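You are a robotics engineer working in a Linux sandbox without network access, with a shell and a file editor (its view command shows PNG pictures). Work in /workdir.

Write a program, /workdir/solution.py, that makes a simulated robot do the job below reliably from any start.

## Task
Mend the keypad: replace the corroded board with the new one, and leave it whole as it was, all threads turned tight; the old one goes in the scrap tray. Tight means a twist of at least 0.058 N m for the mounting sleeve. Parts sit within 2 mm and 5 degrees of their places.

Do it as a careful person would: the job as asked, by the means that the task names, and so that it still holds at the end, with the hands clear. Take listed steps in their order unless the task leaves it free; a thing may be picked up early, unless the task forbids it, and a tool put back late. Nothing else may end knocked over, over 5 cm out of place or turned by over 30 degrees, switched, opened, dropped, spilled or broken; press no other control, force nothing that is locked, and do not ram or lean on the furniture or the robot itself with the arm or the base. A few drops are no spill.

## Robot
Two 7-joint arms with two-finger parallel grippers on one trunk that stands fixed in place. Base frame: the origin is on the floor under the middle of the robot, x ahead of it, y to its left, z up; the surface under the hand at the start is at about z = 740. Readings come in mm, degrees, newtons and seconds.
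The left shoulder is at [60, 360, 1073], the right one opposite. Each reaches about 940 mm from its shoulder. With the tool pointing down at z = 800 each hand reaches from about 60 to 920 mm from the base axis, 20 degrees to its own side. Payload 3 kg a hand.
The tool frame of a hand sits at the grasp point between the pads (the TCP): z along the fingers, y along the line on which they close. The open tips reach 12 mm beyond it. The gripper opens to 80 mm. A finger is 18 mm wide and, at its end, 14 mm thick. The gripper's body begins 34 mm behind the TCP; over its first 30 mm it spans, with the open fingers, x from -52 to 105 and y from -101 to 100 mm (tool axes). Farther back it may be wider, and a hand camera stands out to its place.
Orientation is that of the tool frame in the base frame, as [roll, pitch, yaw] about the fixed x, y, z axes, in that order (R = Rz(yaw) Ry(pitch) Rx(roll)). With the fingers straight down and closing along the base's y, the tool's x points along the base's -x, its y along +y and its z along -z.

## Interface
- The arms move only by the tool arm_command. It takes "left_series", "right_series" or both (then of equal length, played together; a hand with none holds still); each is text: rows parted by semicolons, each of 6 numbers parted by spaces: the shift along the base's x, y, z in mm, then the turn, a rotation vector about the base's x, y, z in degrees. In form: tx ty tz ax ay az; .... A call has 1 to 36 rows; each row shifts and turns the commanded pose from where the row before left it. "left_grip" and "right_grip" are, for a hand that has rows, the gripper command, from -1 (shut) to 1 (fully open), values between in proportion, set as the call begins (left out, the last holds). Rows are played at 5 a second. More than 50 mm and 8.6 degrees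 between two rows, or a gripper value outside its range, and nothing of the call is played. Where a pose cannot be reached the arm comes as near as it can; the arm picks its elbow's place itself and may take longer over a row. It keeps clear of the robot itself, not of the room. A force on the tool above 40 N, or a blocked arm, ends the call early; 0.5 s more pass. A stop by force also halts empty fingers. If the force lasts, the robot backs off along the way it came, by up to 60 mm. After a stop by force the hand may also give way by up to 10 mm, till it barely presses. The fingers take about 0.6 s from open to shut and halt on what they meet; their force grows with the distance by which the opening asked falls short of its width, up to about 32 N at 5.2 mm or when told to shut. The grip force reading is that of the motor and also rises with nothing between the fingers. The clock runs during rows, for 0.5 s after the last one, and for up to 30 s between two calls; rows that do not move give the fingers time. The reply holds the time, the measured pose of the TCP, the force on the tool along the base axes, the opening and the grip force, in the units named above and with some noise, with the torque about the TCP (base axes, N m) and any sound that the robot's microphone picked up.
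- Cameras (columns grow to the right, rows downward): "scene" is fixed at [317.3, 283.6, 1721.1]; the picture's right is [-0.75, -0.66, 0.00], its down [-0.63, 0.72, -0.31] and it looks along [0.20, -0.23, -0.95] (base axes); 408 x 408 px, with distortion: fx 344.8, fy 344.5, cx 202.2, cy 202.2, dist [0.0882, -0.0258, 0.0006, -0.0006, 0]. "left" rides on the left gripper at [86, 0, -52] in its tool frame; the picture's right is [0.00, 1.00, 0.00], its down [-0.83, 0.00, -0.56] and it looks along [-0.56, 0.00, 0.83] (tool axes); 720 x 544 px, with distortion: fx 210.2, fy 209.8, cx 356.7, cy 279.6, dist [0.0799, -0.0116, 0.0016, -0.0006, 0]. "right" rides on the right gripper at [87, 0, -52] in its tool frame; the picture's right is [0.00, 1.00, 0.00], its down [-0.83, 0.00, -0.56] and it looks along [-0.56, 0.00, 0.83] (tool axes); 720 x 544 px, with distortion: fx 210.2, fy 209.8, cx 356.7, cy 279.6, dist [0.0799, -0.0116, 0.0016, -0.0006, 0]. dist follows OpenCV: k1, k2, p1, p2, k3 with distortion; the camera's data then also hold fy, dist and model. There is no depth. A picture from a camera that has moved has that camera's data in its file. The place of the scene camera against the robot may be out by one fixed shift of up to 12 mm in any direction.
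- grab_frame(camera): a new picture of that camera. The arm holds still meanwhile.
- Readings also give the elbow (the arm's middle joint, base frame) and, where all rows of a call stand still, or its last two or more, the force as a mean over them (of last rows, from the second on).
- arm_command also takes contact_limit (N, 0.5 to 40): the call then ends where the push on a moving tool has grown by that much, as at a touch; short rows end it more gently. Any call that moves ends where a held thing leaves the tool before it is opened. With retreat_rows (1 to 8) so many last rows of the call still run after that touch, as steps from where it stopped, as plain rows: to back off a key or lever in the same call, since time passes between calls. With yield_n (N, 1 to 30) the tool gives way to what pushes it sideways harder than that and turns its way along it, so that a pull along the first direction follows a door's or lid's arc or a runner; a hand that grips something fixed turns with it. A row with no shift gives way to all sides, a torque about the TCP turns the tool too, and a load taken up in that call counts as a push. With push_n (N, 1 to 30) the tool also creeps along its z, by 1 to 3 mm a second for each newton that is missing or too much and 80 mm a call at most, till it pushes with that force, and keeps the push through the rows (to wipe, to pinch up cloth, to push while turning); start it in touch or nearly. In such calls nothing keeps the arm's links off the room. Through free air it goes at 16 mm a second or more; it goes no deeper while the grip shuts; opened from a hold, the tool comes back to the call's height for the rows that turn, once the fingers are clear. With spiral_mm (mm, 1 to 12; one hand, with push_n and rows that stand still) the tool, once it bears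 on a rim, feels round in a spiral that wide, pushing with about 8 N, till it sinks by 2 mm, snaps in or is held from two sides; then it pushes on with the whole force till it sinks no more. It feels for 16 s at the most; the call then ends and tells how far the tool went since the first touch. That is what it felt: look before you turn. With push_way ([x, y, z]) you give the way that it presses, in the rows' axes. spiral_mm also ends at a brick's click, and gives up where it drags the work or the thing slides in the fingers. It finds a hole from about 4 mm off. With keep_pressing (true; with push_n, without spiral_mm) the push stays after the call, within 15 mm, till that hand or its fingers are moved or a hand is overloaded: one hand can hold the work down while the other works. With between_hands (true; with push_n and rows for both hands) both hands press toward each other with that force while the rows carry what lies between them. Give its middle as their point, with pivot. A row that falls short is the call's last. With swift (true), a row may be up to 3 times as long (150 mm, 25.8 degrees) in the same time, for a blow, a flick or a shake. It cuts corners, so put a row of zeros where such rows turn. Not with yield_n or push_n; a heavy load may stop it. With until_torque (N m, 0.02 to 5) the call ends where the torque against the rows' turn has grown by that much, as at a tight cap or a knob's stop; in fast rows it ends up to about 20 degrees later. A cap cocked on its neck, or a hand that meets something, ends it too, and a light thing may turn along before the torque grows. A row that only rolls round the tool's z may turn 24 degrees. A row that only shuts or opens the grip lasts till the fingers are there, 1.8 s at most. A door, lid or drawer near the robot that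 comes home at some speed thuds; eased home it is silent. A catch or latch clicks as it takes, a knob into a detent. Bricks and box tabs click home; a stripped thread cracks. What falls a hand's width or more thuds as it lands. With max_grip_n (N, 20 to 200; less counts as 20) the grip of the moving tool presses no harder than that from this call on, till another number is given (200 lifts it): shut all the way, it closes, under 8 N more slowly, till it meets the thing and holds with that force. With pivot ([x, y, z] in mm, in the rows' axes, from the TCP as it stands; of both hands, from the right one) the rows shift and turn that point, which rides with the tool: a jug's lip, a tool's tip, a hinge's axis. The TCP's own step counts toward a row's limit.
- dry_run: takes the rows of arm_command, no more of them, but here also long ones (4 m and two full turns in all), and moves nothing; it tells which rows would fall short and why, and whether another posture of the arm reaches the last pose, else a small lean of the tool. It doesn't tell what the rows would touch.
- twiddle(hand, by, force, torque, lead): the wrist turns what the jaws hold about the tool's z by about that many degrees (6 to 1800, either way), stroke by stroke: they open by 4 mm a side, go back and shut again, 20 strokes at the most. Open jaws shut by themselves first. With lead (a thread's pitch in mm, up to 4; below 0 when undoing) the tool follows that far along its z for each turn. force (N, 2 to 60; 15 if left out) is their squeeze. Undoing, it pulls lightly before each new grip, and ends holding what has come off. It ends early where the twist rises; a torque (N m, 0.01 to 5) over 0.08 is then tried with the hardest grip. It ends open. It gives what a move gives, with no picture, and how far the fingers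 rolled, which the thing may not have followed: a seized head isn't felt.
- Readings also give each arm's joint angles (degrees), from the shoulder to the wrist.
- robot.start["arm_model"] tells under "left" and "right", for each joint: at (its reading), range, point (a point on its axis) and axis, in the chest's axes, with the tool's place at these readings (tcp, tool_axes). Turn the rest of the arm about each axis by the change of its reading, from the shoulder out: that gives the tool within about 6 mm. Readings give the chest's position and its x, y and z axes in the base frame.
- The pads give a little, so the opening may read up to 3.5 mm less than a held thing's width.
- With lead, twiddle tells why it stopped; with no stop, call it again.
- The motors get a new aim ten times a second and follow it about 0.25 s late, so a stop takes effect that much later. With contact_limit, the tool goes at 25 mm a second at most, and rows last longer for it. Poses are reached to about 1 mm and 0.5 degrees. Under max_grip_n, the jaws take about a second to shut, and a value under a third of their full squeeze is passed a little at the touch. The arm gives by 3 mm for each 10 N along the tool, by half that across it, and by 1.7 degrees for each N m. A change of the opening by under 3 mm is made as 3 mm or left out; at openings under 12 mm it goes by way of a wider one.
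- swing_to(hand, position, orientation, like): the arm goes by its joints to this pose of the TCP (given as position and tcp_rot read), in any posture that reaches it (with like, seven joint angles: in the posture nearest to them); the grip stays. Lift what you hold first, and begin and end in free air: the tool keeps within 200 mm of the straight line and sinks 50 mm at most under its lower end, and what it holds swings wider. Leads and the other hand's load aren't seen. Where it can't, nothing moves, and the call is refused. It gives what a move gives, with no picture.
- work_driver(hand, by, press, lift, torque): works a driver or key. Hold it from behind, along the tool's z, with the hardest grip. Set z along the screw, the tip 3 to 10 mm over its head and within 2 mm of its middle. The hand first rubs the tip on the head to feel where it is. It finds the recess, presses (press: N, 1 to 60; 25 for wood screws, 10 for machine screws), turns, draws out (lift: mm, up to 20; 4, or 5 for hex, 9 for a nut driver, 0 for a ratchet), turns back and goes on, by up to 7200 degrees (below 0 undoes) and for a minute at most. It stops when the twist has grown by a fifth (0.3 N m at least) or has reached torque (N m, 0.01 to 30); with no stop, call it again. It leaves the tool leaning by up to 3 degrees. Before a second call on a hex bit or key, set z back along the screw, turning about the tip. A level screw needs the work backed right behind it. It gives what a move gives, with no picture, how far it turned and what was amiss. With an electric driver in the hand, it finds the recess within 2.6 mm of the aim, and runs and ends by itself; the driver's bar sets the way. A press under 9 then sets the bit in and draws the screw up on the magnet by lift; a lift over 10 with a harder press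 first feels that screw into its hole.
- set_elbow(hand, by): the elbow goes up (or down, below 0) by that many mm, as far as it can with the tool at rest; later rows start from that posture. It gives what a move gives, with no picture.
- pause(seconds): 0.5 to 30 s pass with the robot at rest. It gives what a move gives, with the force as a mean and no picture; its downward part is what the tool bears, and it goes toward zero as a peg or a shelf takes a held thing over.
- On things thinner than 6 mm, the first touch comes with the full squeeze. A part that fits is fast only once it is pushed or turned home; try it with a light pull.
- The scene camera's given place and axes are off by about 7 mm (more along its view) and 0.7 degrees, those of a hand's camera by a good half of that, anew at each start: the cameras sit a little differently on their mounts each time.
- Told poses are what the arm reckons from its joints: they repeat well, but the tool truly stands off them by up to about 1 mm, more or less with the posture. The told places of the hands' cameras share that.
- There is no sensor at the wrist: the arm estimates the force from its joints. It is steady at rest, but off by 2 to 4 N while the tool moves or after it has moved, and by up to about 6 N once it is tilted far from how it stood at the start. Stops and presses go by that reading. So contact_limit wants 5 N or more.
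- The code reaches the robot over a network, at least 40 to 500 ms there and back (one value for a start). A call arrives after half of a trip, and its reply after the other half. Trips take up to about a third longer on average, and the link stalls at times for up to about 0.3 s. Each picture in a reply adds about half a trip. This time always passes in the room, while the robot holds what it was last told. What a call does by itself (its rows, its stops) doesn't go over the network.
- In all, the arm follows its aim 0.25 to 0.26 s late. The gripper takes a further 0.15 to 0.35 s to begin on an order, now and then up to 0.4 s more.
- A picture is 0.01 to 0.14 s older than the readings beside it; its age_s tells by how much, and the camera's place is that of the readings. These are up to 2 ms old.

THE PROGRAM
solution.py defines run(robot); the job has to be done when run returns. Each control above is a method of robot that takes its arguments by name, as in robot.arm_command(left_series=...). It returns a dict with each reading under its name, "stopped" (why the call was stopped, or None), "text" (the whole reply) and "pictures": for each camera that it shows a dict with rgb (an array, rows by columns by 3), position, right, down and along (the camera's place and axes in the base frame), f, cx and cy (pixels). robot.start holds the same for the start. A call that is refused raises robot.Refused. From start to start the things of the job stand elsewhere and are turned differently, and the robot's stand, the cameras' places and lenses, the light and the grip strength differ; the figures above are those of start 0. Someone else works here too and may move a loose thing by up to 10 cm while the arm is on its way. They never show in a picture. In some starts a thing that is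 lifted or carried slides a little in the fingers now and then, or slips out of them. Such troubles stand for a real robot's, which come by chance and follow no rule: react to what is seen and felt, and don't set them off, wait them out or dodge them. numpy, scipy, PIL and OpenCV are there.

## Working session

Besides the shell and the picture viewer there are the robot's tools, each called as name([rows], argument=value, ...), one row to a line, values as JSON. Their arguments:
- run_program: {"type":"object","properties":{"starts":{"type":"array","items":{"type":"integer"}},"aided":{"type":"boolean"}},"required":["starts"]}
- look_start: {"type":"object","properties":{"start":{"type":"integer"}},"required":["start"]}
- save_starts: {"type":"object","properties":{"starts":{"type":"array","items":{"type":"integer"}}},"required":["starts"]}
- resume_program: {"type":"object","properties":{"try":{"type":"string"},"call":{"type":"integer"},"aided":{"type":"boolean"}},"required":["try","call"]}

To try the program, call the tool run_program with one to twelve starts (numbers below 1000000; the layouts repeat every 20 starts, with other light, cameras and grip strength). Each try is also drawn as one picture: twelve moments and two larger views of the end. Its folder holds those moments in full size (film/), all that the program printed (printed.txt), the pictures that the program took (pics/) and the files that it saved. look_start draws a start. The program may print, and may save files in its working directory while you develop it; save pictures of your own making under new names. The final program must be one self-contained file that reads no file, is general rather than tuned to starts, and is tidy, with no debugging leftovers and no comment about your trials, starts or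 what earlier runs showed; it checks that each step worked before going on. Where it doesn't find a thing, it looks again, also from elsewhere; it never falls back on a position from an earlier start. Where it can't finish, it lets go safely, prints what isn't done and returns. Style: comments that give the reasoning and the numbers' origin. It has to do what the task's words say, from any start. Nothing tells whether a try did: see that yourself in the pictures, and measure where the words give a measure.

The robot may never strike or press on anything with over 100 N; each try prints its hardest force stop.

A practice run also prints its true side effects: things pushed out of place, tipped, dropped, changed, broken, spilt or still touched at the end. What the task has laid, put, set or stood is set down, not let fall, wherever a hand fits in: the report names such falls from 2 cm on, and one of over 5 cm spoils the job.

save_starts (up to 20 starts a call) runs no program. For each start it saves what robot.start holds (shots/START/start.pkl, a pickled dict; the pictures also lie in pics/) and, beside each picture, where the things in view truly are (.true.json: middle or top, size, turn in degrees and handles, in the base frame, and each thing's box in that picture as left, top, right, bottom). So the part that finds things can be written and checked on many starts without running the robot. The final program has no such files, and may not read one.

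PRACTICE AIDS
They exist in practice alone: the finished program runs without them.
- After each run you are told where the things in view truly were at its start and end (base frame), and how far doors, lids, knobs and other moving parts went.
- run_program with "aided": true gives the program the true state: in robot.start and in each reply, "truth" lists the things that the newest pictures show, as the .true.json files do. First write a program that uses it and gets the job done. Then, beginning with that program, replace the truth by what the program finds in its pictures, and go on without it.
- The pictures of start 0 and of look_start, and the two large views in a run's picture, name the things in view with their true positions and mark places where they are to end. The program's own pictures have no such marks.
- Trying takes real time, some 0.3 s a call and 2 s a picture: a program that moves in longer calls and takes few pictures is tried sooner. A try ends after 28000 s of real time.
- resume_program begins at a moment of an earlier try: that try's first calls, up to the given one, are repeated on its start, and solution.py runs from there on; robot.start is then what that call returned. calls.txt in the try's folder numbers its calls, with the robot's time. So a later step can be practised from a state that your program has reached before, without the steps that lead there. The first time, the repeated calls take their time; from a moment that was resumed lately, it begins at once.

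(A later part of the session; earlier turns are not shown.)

View /workdir/pics/m_r0.png

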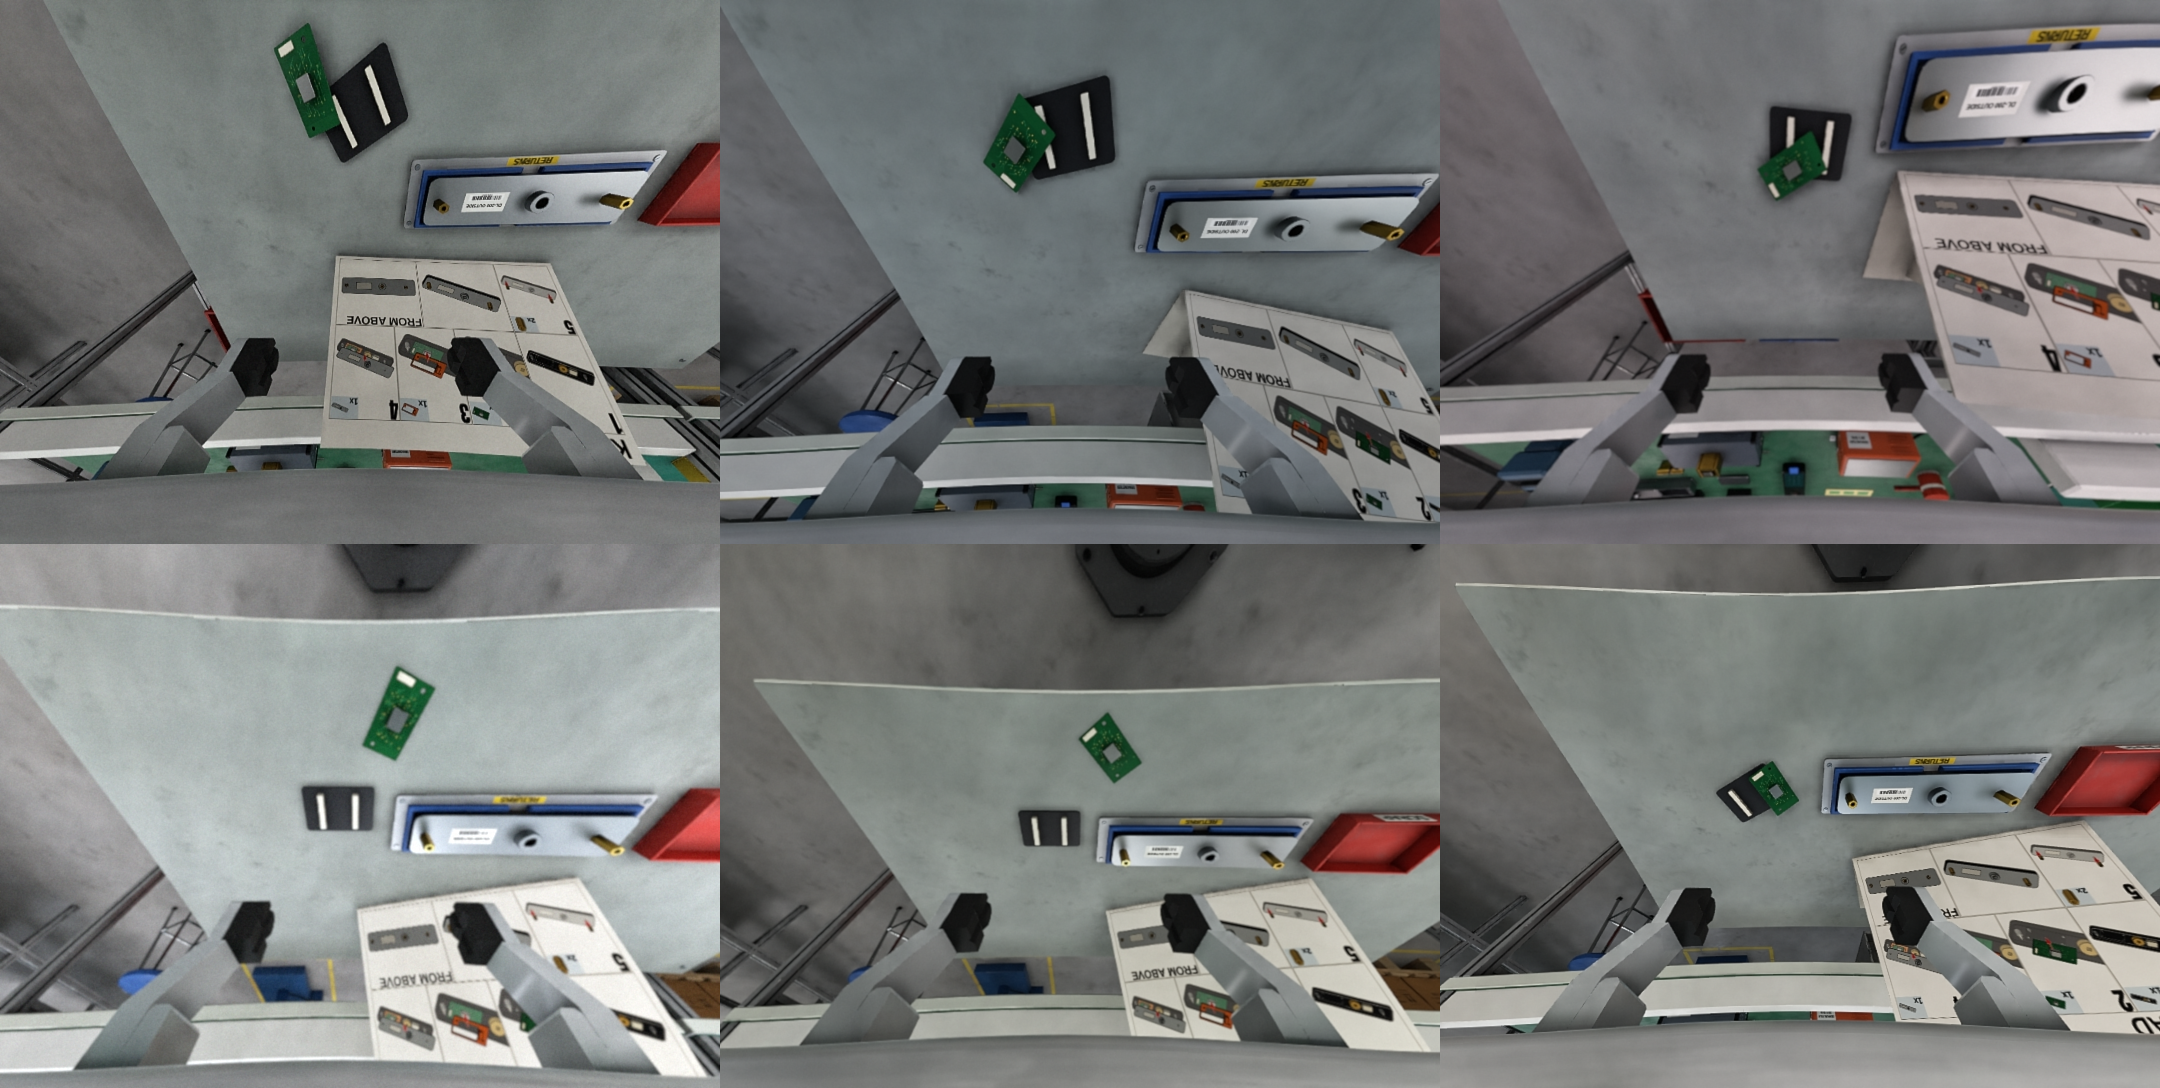

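View /workdir/pics/m_s0.png

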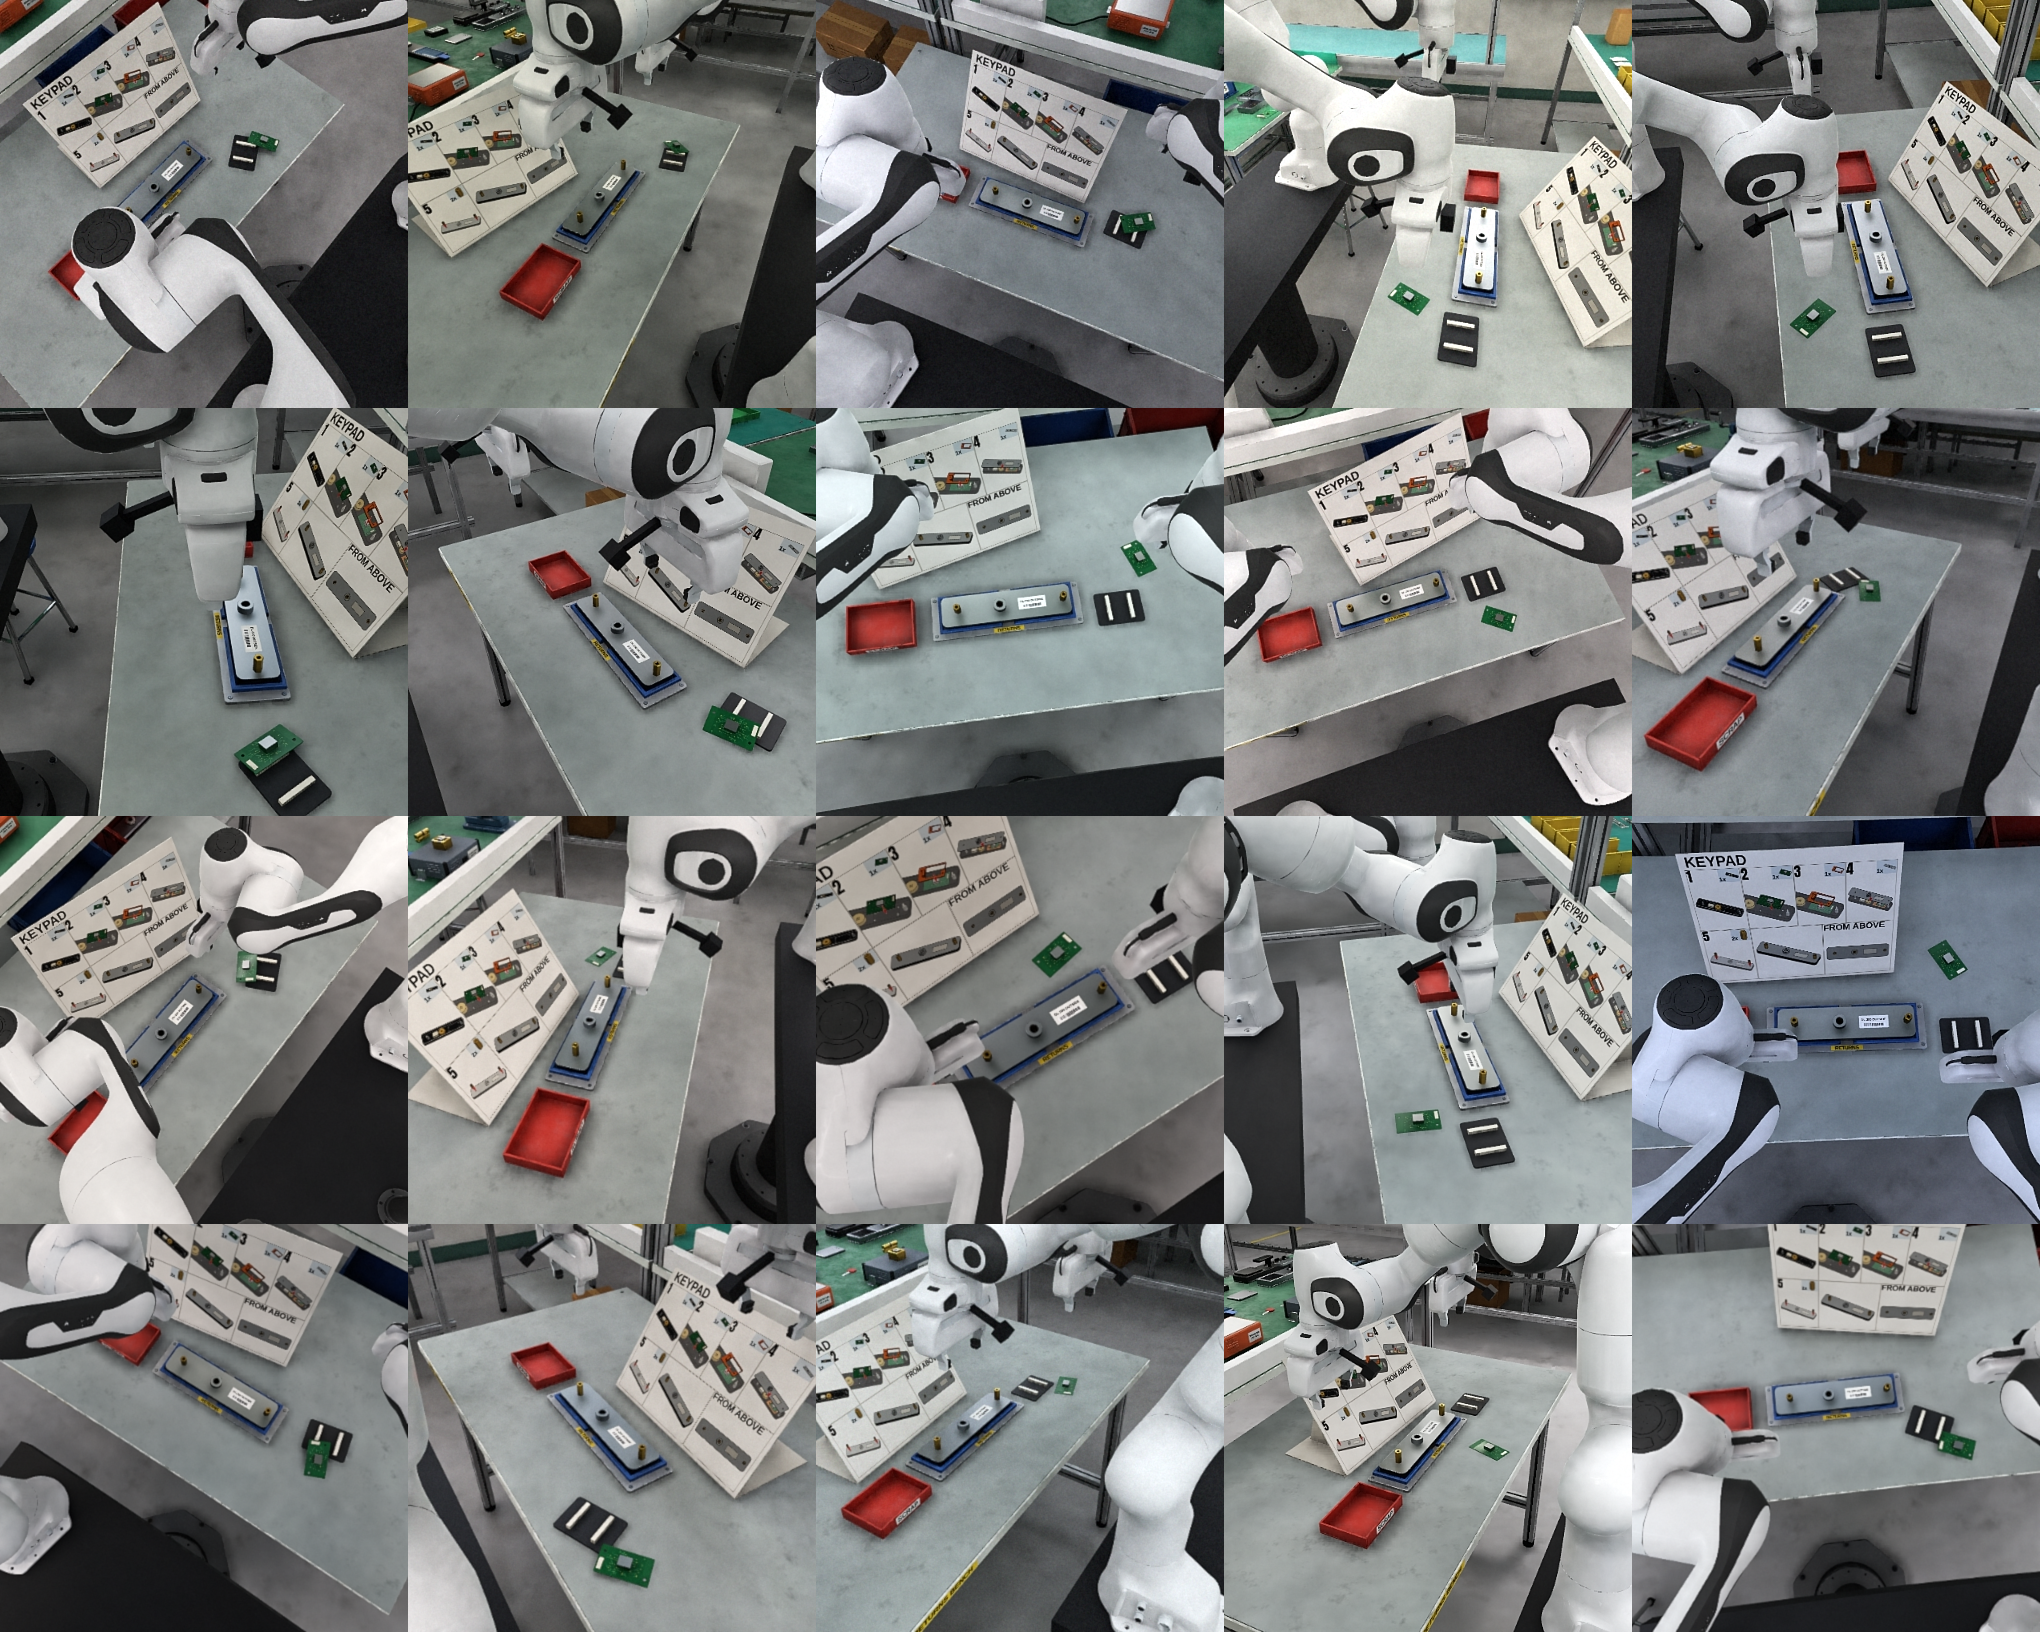

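```bash
cd /workdir; mkdir -p dev; cat > dev/lib0.py <<'E'
import numpy as np, cv2, pickle
from scipy.spatial.transform import Rotation as Rot

def R_of(rpy): return Rot.from_euler('xyz', rpy, degrees=True).as_matrix()
def down(yaw=0., pitch=0.):
    "fingers down; yaw 0: closing along y, camera on the robot's side. pitch>0 leans the fingers forward"
    return Rot.from_euler('z', yaw, degrees=True).as_matrix() @ Rot.from_euler('y', -pitch, degrees=True).as_matrix() @ np.diag([-1., 1., -1.])
class Arm:
    def __init__(s, robot, side):
        s.r=robot; s.side=side; s.take(robot.start)
    def take(s, rep):
        s.rep=rep
        s.p=np.array(rep[s.side+'_position'],float); s.R=R_of(rep[s.side+'_tcp_rot'])
        s.w=rep[s.side+'_gripper_width']; s.f=np.array(rep[s.side+'_wrist_force'])
        return rep
    def rows(s, rows, grip=None, say=True, **kw):
        a={s.side+'_series':'; '.join(' '.join('%.3f'%v for v in r) for r in rows)}
        if grip is not None: a[s.side+'_grip']=grip
        rep=s.take(s.r.arm_command(**a,**kw))
        if say: s.say('rows%d %s'%(len(rows),kw))
        return rep
    def say(s,tag=''):
        r=s.rep
        extra=[l for l in r['text'].split('\n') if not l.startswith(('left_','right_','chest','time'))]
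        print(tag,'t',r['time'],s.side,s.p,r[s.side+'_tcp_rot'],'w',s.w,'gf',r[s.side+'_grasp_force'],'F',s.f,'M',r[s.side+'_moment'],'J',r[s.side+'_joint angles'],'STOP' if r['stopped'] else '',r['stopped'] or '',extra)
    def go(s,p,R=None,grip=None,step=40.,turn=8.,**kw):
        R=s.R if R is None else R
        d=np.array(p,float)-s.p; a=Rot.from_matrix(R@s.R.T).as_rotvec(degrees=True)
        n=int(max(1,np.ceil(np.linalg.norm(d)/step),np.ceil(np.linalg.norm(a)/turn)))
        row=list(d/n)+list(a/n)
        while n>0:
            k=min(n,36); rep=s.rows([row]*k,grip,**kw); n-=k
            if rep['stopped']: break
        return rep
    def grip(s,w,**kw):
        return s.rows([[0]*6],grip=float(np.clip(w/40-1,-1,1)),**kw)
    def shot(s):
        rep=s.r.grab_frame(camera=s.side)
        return rep['pictures'][s.side]
E
cat > dev/e1.py <<'E'
def run(robot):
    R=Arm(robot,'right'); L=Arm(robot,'left')
    print([ (t['name'],t.get('centre')) for t in robot.start['truth']])
    L.go([450,450,1050])
    # leaflet
    for y in (-130,0,130):
        for z in (860,960):
            rep=R.go([690+ (z-860)*0.5,y,z+20],down(0,20))
            if y==-130 and z==860: print(rep['text'], rep.keys(), rep['pictures'].keys())
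            R.shot()
    R.go([640,100,900],down(0,0))
    for y in (212,100,-32):
        R.go([645,y,850],down(0,0)); R.shot()
    R.go([645,-32,815],down(0,0)); R.shot()
    R.go([645,-32,850],down(0,0))
    R.go([600,-32,830],down(0,-30)); R.shot()
    R.go([600,100,830],down(0,-30)); R.shot()
    R.go([600,212,830],down(0,-30)); R.shot()
    R.go([600,100,900],down(0,0))
    R.go([510,-223,820],down(0,0)); R.shot()
    R.go([470,-223,820],down(0,-30)); R.shot()
    R.go([510,-223,820],down(70,0)); R.shot()
    R.go([510,-223,820],down(-70,0)); R.shot()
    R.go([510,-223,950],down(0,0))
E
cat dev/lib0.py dev/e1.py > solution.py
```

```text
(no output)
```

run_program(starts=[0], aided=true)

```text
start 0: the program ran to its end; ended at 44 s after 39 calls; force stops 0; side effects: none; picture: runs/002_start0/film.png
truly, at the start (base frame, mm): new board middle [510.0, -223.0, 753.0], turned -160.0 degrees; panel back plate middle [645.0, 100.0, 776.0], turned -90.0 degrees; mounting sleeve middle [645.0, 212.0, 784.0], turned -90.0 degrees; mounting sleeve middle [645.0, -32.0, 784.0], turned -90.0 degrees; scrap tray top [635.0, 390.0, 743.0], turned -90.0 degrees; spares rest middle [530.0, -155.0, 746.0], turned -60.0 degrees; keypad leaflet middle [857.0, 2.0, 873.0], turned -93.0 degrees; scrap tray middle [635.0, 390.0, 754.0], turned -90.0 degrees; returned keypad panel middle [645.0, 100.0, 766.0], turned -90.0 degrees
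truly, at the end (base frame, mm): new board middle [510.0, -223.0, 753.0], turned -160.0 degrees; panel back plate middle [645.0, 100.0, 776.0], turned -90.0 degrees; mounting sleeve middle [645.0, 212.0, 784.0], turned -90.0 degrees; mounting sleeve middle [645.0, -32.0, 784.0], turned -90.0 degrees; scrap tray top [635.0, 390.0, 743.0], turned -90.0 degrees; spares rest middle [530.0, -155.0, 746.0], turned -60.0 degrees; scrap tray middle [635.0, 390.0, 754.0], turned -90.0 degrees; returned keypad panel middle [645.0, 100.0, 766.0], turned -90.0 degrees; keypad leaflet middle [857.0, 2.0, 873.0], turned -93.0 degrees
]"]
rows1 {} t 22.3 right [644.9 -32.  849.2] [180.0, 0.2, -180.0] w 80.1 gf 0.1 F [-1.8  0.  -0.4] M [-0.17, -0.14, 0.08] J [25.8, 37.1, 3.9, 99.0, -3.5, 43.8, 31.4]   ["right joints allow a turn about the tool's z of: [120.0, -270.0]"]
rows4 {} t 23.8 right [600.2 -32.3 830.2] [179.8, -30.0, -179.9] w 80.1 gf 0.1 F [-0.6 -0.5 -1.3] M [-0.02, 0.02, 0.08] J [20.0, 48.7, 9.7, 79.9, 6.6, 78.6, 25.3]   ["right joints allow a turn about the tool's z of: [100.0, -260.0]"]
rows4 {} t 25.5 right [599.4  99.9 829.3] [180.0, -29.9, -180.0] w 80.1 gf 0.1 F [ 0.   0.7 -1.1] M [-0.17, 0.17, 0.04] J [30.4, 68.5, 11.7, 44.4, 6.6, 91.9, 35.8]   ["right joints allow a turn about the tool's z of: [90.0, -250.0]"]
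rows3 {} t 27.5 right [599.6 113.9 830.7] [-179.9, -30.1, 179.8] w 80.1 gf 0.1 F [-1.  -0.1 -1.3] M [-0.02, 0.01, 0.0] J [33.1, 79.1, 11.4, 24.6, 6.8, 100.9, 37.7]   ['right hand out of reach, approached as far as the arm can: row 1 (row 1: the arm is stretched; short by 24.0 mm and 0.0 degrees)', "right joints allow a turn about the tool's z of: [80.0, -250.0]"]
rows4 {} t 29.5 right [599.9 100.  899.5] [-179.9, 0.0, 179.8] w 80.1 gf 0.1 F [-2.4 -0.8 -1.8] M [-0.11, -0.21, 0.03] J [34.2, 39.2, 7.9, 87.2, -6.3, 54.1, 44.1]   ["right joints allow a turn about the tool's z of: [100.0, -270.0]"]
rows9 {} t 32.0 right [ 509.6 -222.7  820.8] [179.8, 0.2, -180.0] w 80.1 gf 0.0 F [-2.1 -0.3 -1.2] M [0.0, -0.07, -0.02] J [12.5, 15.7, 4.0, 143.0, -2.6, 21.2, 18.7]   ["right joints allow a turn about the tool's z of: [140.0, -270.0]"]
rows4 {} t 33.7 right [ 470.2 -223.1  820.2] [-179.8, -30.1, -180.0] w 80.1 gf 0.1 F [-0.5 -0.1 -1.3] M [-0.07, 0.09, -0.15] J [8.2, 22.0, 7.5, 128.5, 5.7, 58.9, 11.5]   ["right joints allow a turn about the tool's z of: [140.0, -260.0]"]
rows10 {} t 36.6 right [ 510.8 -223.1  820.3] [-180.0, 0.0, -109.6] w 80.1 gf 0.1 F [-0.1 -0.7 -0.5] M [-0.02, 0.05, 0.0] J [0.7, 16.5, 14.5, 142.5, -11.0, 21.9, -45.5]   ["right joints allow a turn about the tool's z of: [210.0, -200.0]"]
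rows18 {} t 41.1 right [ 510.1 -223.6  820. ] [-180.0, -0.2, 109.5] w 80.1 gf 0.2 F [-1.3 -1.4 -1.7] M [0.03, -0.15, -0.01] J [27.8, 16.1, -9.8, 142.7, 7.8, 21.6, 81.6]   ["right joints allow a turn about the tool's z of: [70.0, -340.0]"]
rows9 {} t 43.8 right [ 510.  -222.9  949.3] [179.7, 0.1, -179.7] w 80.1 gf 0.0 F [-2.1 -0.5 -0.7] M [-0.05, -0.16, 0.04] J [22.7, -2.6, -5.7, 141.7, -0.1, 40.7, 16.7]   ["right joints allow a turn about the tool's z of: [100.0, -220.0]"]
```

```bash
cd /workdir; ls runs/*/ runs/*/pics; head -c 5000 runs/002_start0/printed.txt; cat runs/002_start0/calls.txt | head
```

```text
runs/002_start0/:
calls.txt
film
film.png
pics
printed.txt
solution.py

runs/002_start0/pics:
000_left.json
000_left.png
000_right.json
000_right.png
000_scene.json
000_scene.png
003_right.json
003_right.png
005_right.json
005_right.png
008_right.json
008_right.png
010_right.json
010_right.png
012_right.json
012_right.png
015_right.json
015_right.png
018_right.json
018_right.png
021_right.json
021_right.png
023_right.json
023_right.png
025_right.json
025_right.png
029_right.json
029_right.png
031_right.json
031_right.png
033_right.json
033_right.png
037_right.json
037_right.png
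039_right.json
039_right.png
042_right.json
042_right.png
044_right.json
044_right.png
[('new board', [510.0, -223.0, 753.0]), ('panel back plate', [645.0, 100.0, 776.0]), ('mounting sleeve', [645.0, 212.0, 784.0]), ('mounting sleeve', [645.0, -32.0, 784.0]), ('scrap tray', None), ('spares rest', [530.0, -155.0, 746.0]), ('keypad leaflet', [857.0, 2.0, 873.0]), ('scrap tray', [635.0, 390.0, 754.0]), ('returned keypad panel', [645.0, 100.0, 766.0])]
rows4 {} t 1.5 left [ 449.9  450.4 1049.7] [-179.7, 0.0, -179.9] w 80.1 gf 0.0 F [ 1.4  1.1 -0.8] M [0.04, -0.07, 0.03] J [-4.4, -24.6, -8.5, 147.0, -3.8, 57.5, -9.9]   ["left joints allow a turn about the tool's z of: [240.0, -180.0]"]
rows5 {} t 3.3 right [ 689.6 -129.5  880. ] [-179.8, 19.9, -180.0] w 80.1 gf 0.1 F [-1.2 -0.3 -0.9] M [-0.16, -0.08, 0.08] J [22.8, 29.4, -3.0, 113.7, -17.2, 19.1, 35.8]   ["right joints allow a turn about the tool's z of: [130.0, -270.0]"]
time: 3.3
left_position: [450.4, 449.8, 1049.9]
left_tcp_rot: [-179.9, 0.0, -179.9]
left_wrist_force: [-0.3, 0.7, 0.1]
left_moment: [0.24, -0.08, -0.11]
left_gripper_width: 80.1
left_grasp_force: 0.0
left_joint angles: [-4.4, -24.7, -8.3, 147.1, -4.0, 57.4, -9.6]
left_elbow: [1.9, 366.8, 1394.0]
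right_position: [689.6, -129.5, 880.0]
right_tcp_rot: [-179.8, 19.9, -180.0]
right_wrist_force: [-1.2, -0.3, -0.9]
right_moment: [-0.16, -0.08, 0.08]
right_gripper_width: 80.1
right_grasp_force: 0.1
right_joint angles: [22.8, 29.4, -3.0, 113.7, -17.2, 19.1, 35.8]
right_elbow: [270.9, -276.0, 1307.9]
right joints allow a turn about the tool's z of: [130.0, -270.0]
chest position: [0.3, 0.0, 1073.2]
chest axes: [[1.0, 0.0001, -0.0001], [-0.0001, 1.0, 0.0], [0.0001, 0.0, 1.0]] dict_keys(['stopped', 'text', 'time', 'left_position', 'left_tcp_rot', 'left_wrist_force', 'left_moment', 'left_gripper_width', 'left_grasp_force', 'left_joint angles', 'left_elbow', 'right_position', 'right_tcp_rot', 'right_wrist_force', 'right_moment', 'right_gripper_width', 'right_grasp_force', 'right_joint angles', 'right_elbow', "right joints allow a turn about the tool's z of", 'chest position', 'chest axes', 'truth', 'pictures']) dict_keys([])
rows3 {} t 4.8 right [ 740.1 -130.7  979.9] [179.9, 20.0, 180.0] w 80.1 gf 0.1 F [-2.2  0.5 -0.5] M [-0.21, -0.22, 0.07] J [18.8, 26.5, 0.5, 101.5, -12.0, 33.5, 28.2]   ["right joints allow a turn about the tool's z of: [130.0, -260.0]"]
rows5 {} t 6.7 right [6.906e+02 2.000e-01 8.800e+02] [-180.0, 20.2, 179.9] w 80.1 gf 0.1 F [-1.9 -0.1 -0.9] M [-0.25, -0.22, 0.02] J [32.9, 37.6, -2.8, 98.7, -18.7, 27.6, 46.4]   ["right joints allow a turn about the tool's z of: [110.0, -280.0]"]
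rows3 {} t 8.3 right [ 7.397e+02 -1.000e-01  9.801e+02] [179.9, 20.0, -179.9] w 80.1 gf 0.0 F [-2.2 -1.6 -1.5] M [-0.02, -0.24, 0.06] J [29.3, 36.0, 0.0, 85.3, -14.4, 41.9, 38.5]   ["right joints allow a turn about the tool's z of: [110.0, -260.0]"]
rows5 {} t 10.4 right [690.4 129.6 879.9] [-179.9, 19.9, -180.0] w 80.1 gf 0.1 F [-2.1 -1.  -0.6] M [0.06, -0.34, 0.11] J [40.6, 51.1, -1.6, 73.7, -17.5, 41.1, 51.7]   ["right joints allow a turn about the tool's z of: [90.0, -280.0]"]
rows3 {} t 11.9 right [739.5 129.6 979.5] [-180.0, 19.7, 180.0] w 80.1 gf 0.1 F [-0.4 -0.3 -0.4] M [-0.04, 0.01, 0.05] J [37.9, 54.9, 0.0, 52.2, -14.2, 58.0, 43.9]   ["right joints allow a turn about the tool's z of: [80.0, -260.0]"]
rows4 {} t 13.7 right [640.7  99.9 900.8] [179.9, 0.2, 180.0] w 80.1 gf 0.0 F [-1.6 -1.2  0.5] M [-0.07, -0.23, 0.01] J [33.6, 45.1, 6.6, 76.6, -5.6, 58.3, 41.2]   ["right joints allow a turn about the tool's z of: [90.0, -270.0]"]
rows4 {} t 15.5 right [643.4 198.1 855.3] [-180.0, 0.1, 180.0] w 80.1 gf 0.2 F [-1.2  0.   0.1] M [-0.09, -0.14, 0.06] J [42.3, 77.4, 5.7, 24.8, -5.8, 77.9, 44.8]   ['right hand out of reach, approached as far as the arm can: row 4 (row 4: the arm is stretched; short by 16.0 mm and 0.0 degrees)', "right joints allow a turn about the tool's z of: [70.0, -260.0]"]
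rows3 {} t 17.4 right [644.9  99.9 851.2] [179.7, 0.3, 180.0] w 80.1 gf 0.0 F [-1.5  0.5 -0.4] M [-0.17, -0.15, -0.08] J [34.7, 49.9, 4.8, 75.8, -4.4, 54.1, 40.3]   ["right joints allow a turn about the tool's z of: [90.0, -270.0]"]
rows4 {} t 19.0 right [645.1 -31.9 849.7] [-179.8, -0.1, -179.9] w 80.1 gf 0.1 F [-1.6  0.2 -1. ] M [-0.17, 0.01, -0.08] J [25.8, 37.2, 3.9, 98.7, -3.5, 44.4, 31.3]   ["right joints allow a turn about the tool's z of: [120.0, -270.0]"]
rows1 {} t 20.3 right [645.1 -32.3 814.2] [-179.7, -0.2, 180.0] w 80.1 gf 0.1 F [-1.9 -2.2 -1.2] M [0.14, -0.07, 0.13] J [26.0, 41.1, 3.6, 97.9, -3.9, 41.5, 31.6]   ["right joints allow a turn about the tool's z of: [120.0, -270.0]"]
rows1 {} t 22.3 right [644.9 -32.  849.2] [180.0, 0.2, -180.0] w 80.1 gf 0.1 F [-1.8  0.  -0.4] M [-0.17, -0.14, 0.08] J [25.8, 37.1, 3.9, 99.0, -3.5, 43.8, 31.4]   ["right joints allow a turn about the tool's z of: [120.0, -270.0]"]
rows4 {} t 23.8 right [600.2 -32.3 830.2] [179.8, -30.0, -179.9] w 80.1 gf 0.1 F [-0.6 -0.5 -1.3] M [-0.02, 0.02, 0.08] J [20.0, 48.7, 9.7, 79.9, 6.6, 78.6, 25.3]   ["right joints allow1 1.5 s arm_command
2 3.3 s arm_command
3 3.4 s grab_frame
4 4.8 s arm_command
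5 5.0 s grab_frame
6 6.7 s arm_command
7 6.9 s grab_frame
8 8.3 s arm_command
9 8.5 s grab_frame
10 10.4 s arm_command
```

```bash
cd /workdir; cat > mont.py <<'E'
import sys
from PIL import Image, ImageDraw
# usage: mont.py out cols scale [crop l,t,r,b|-] [rot] files...
out,cols,sc,crop,rot=sys.argv[1],int(sys.argv[2]),float(sys.argv[3]),sys.argv[4],int(sys.argv[5])
ims=[]
for f in sys.argv[6:]:
    im=Image.open(f).convert('RGB')
    if crop!='-': im=im.crop(tuple(map(int,crop.split(','))))
    if rot: im=im.rotate(rot,expand=True)
    im=im.resize((int(im.width*sc),int(im.height*sc)),Image.BICUBIC)
    ImageDraw.Draw(im).text((2,2),'/'.join(f.split('/')[-3::2]),fill=(255,255,0))
    ims.append(im)
w=max(i.width for i in ims);h=max(i.height for i in ims)
M=Image.new('RGB',(w*cols,h*((len(ims)+cols-1)//cols)))
for i,im in enumerate(ims): M.paste(im,((i%cols)*w,(i//cols)*h))
M.save(out)
E
P=runs/002_start0/pics; python3 mont.py pics/a.png 2 1.4 0,0,720,470 180 $P/005_right.png $P/010_right.png $P/015_right.png $P/008_right.png;  python3 mont.py pics/b.png 2 1.4 0,0,720,470 0 $P/021_right.png $P/023_right.png $P/025_right.png $P/029_right.png $P/031_right.png $P/033_right.png; python3 mont.py pics/c.png 2 1.4 0,0,720,470 0 $P/037_right.png $P/039_right.png $P/042_right.png $P/044_right.png
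```

```text
(no output)
```

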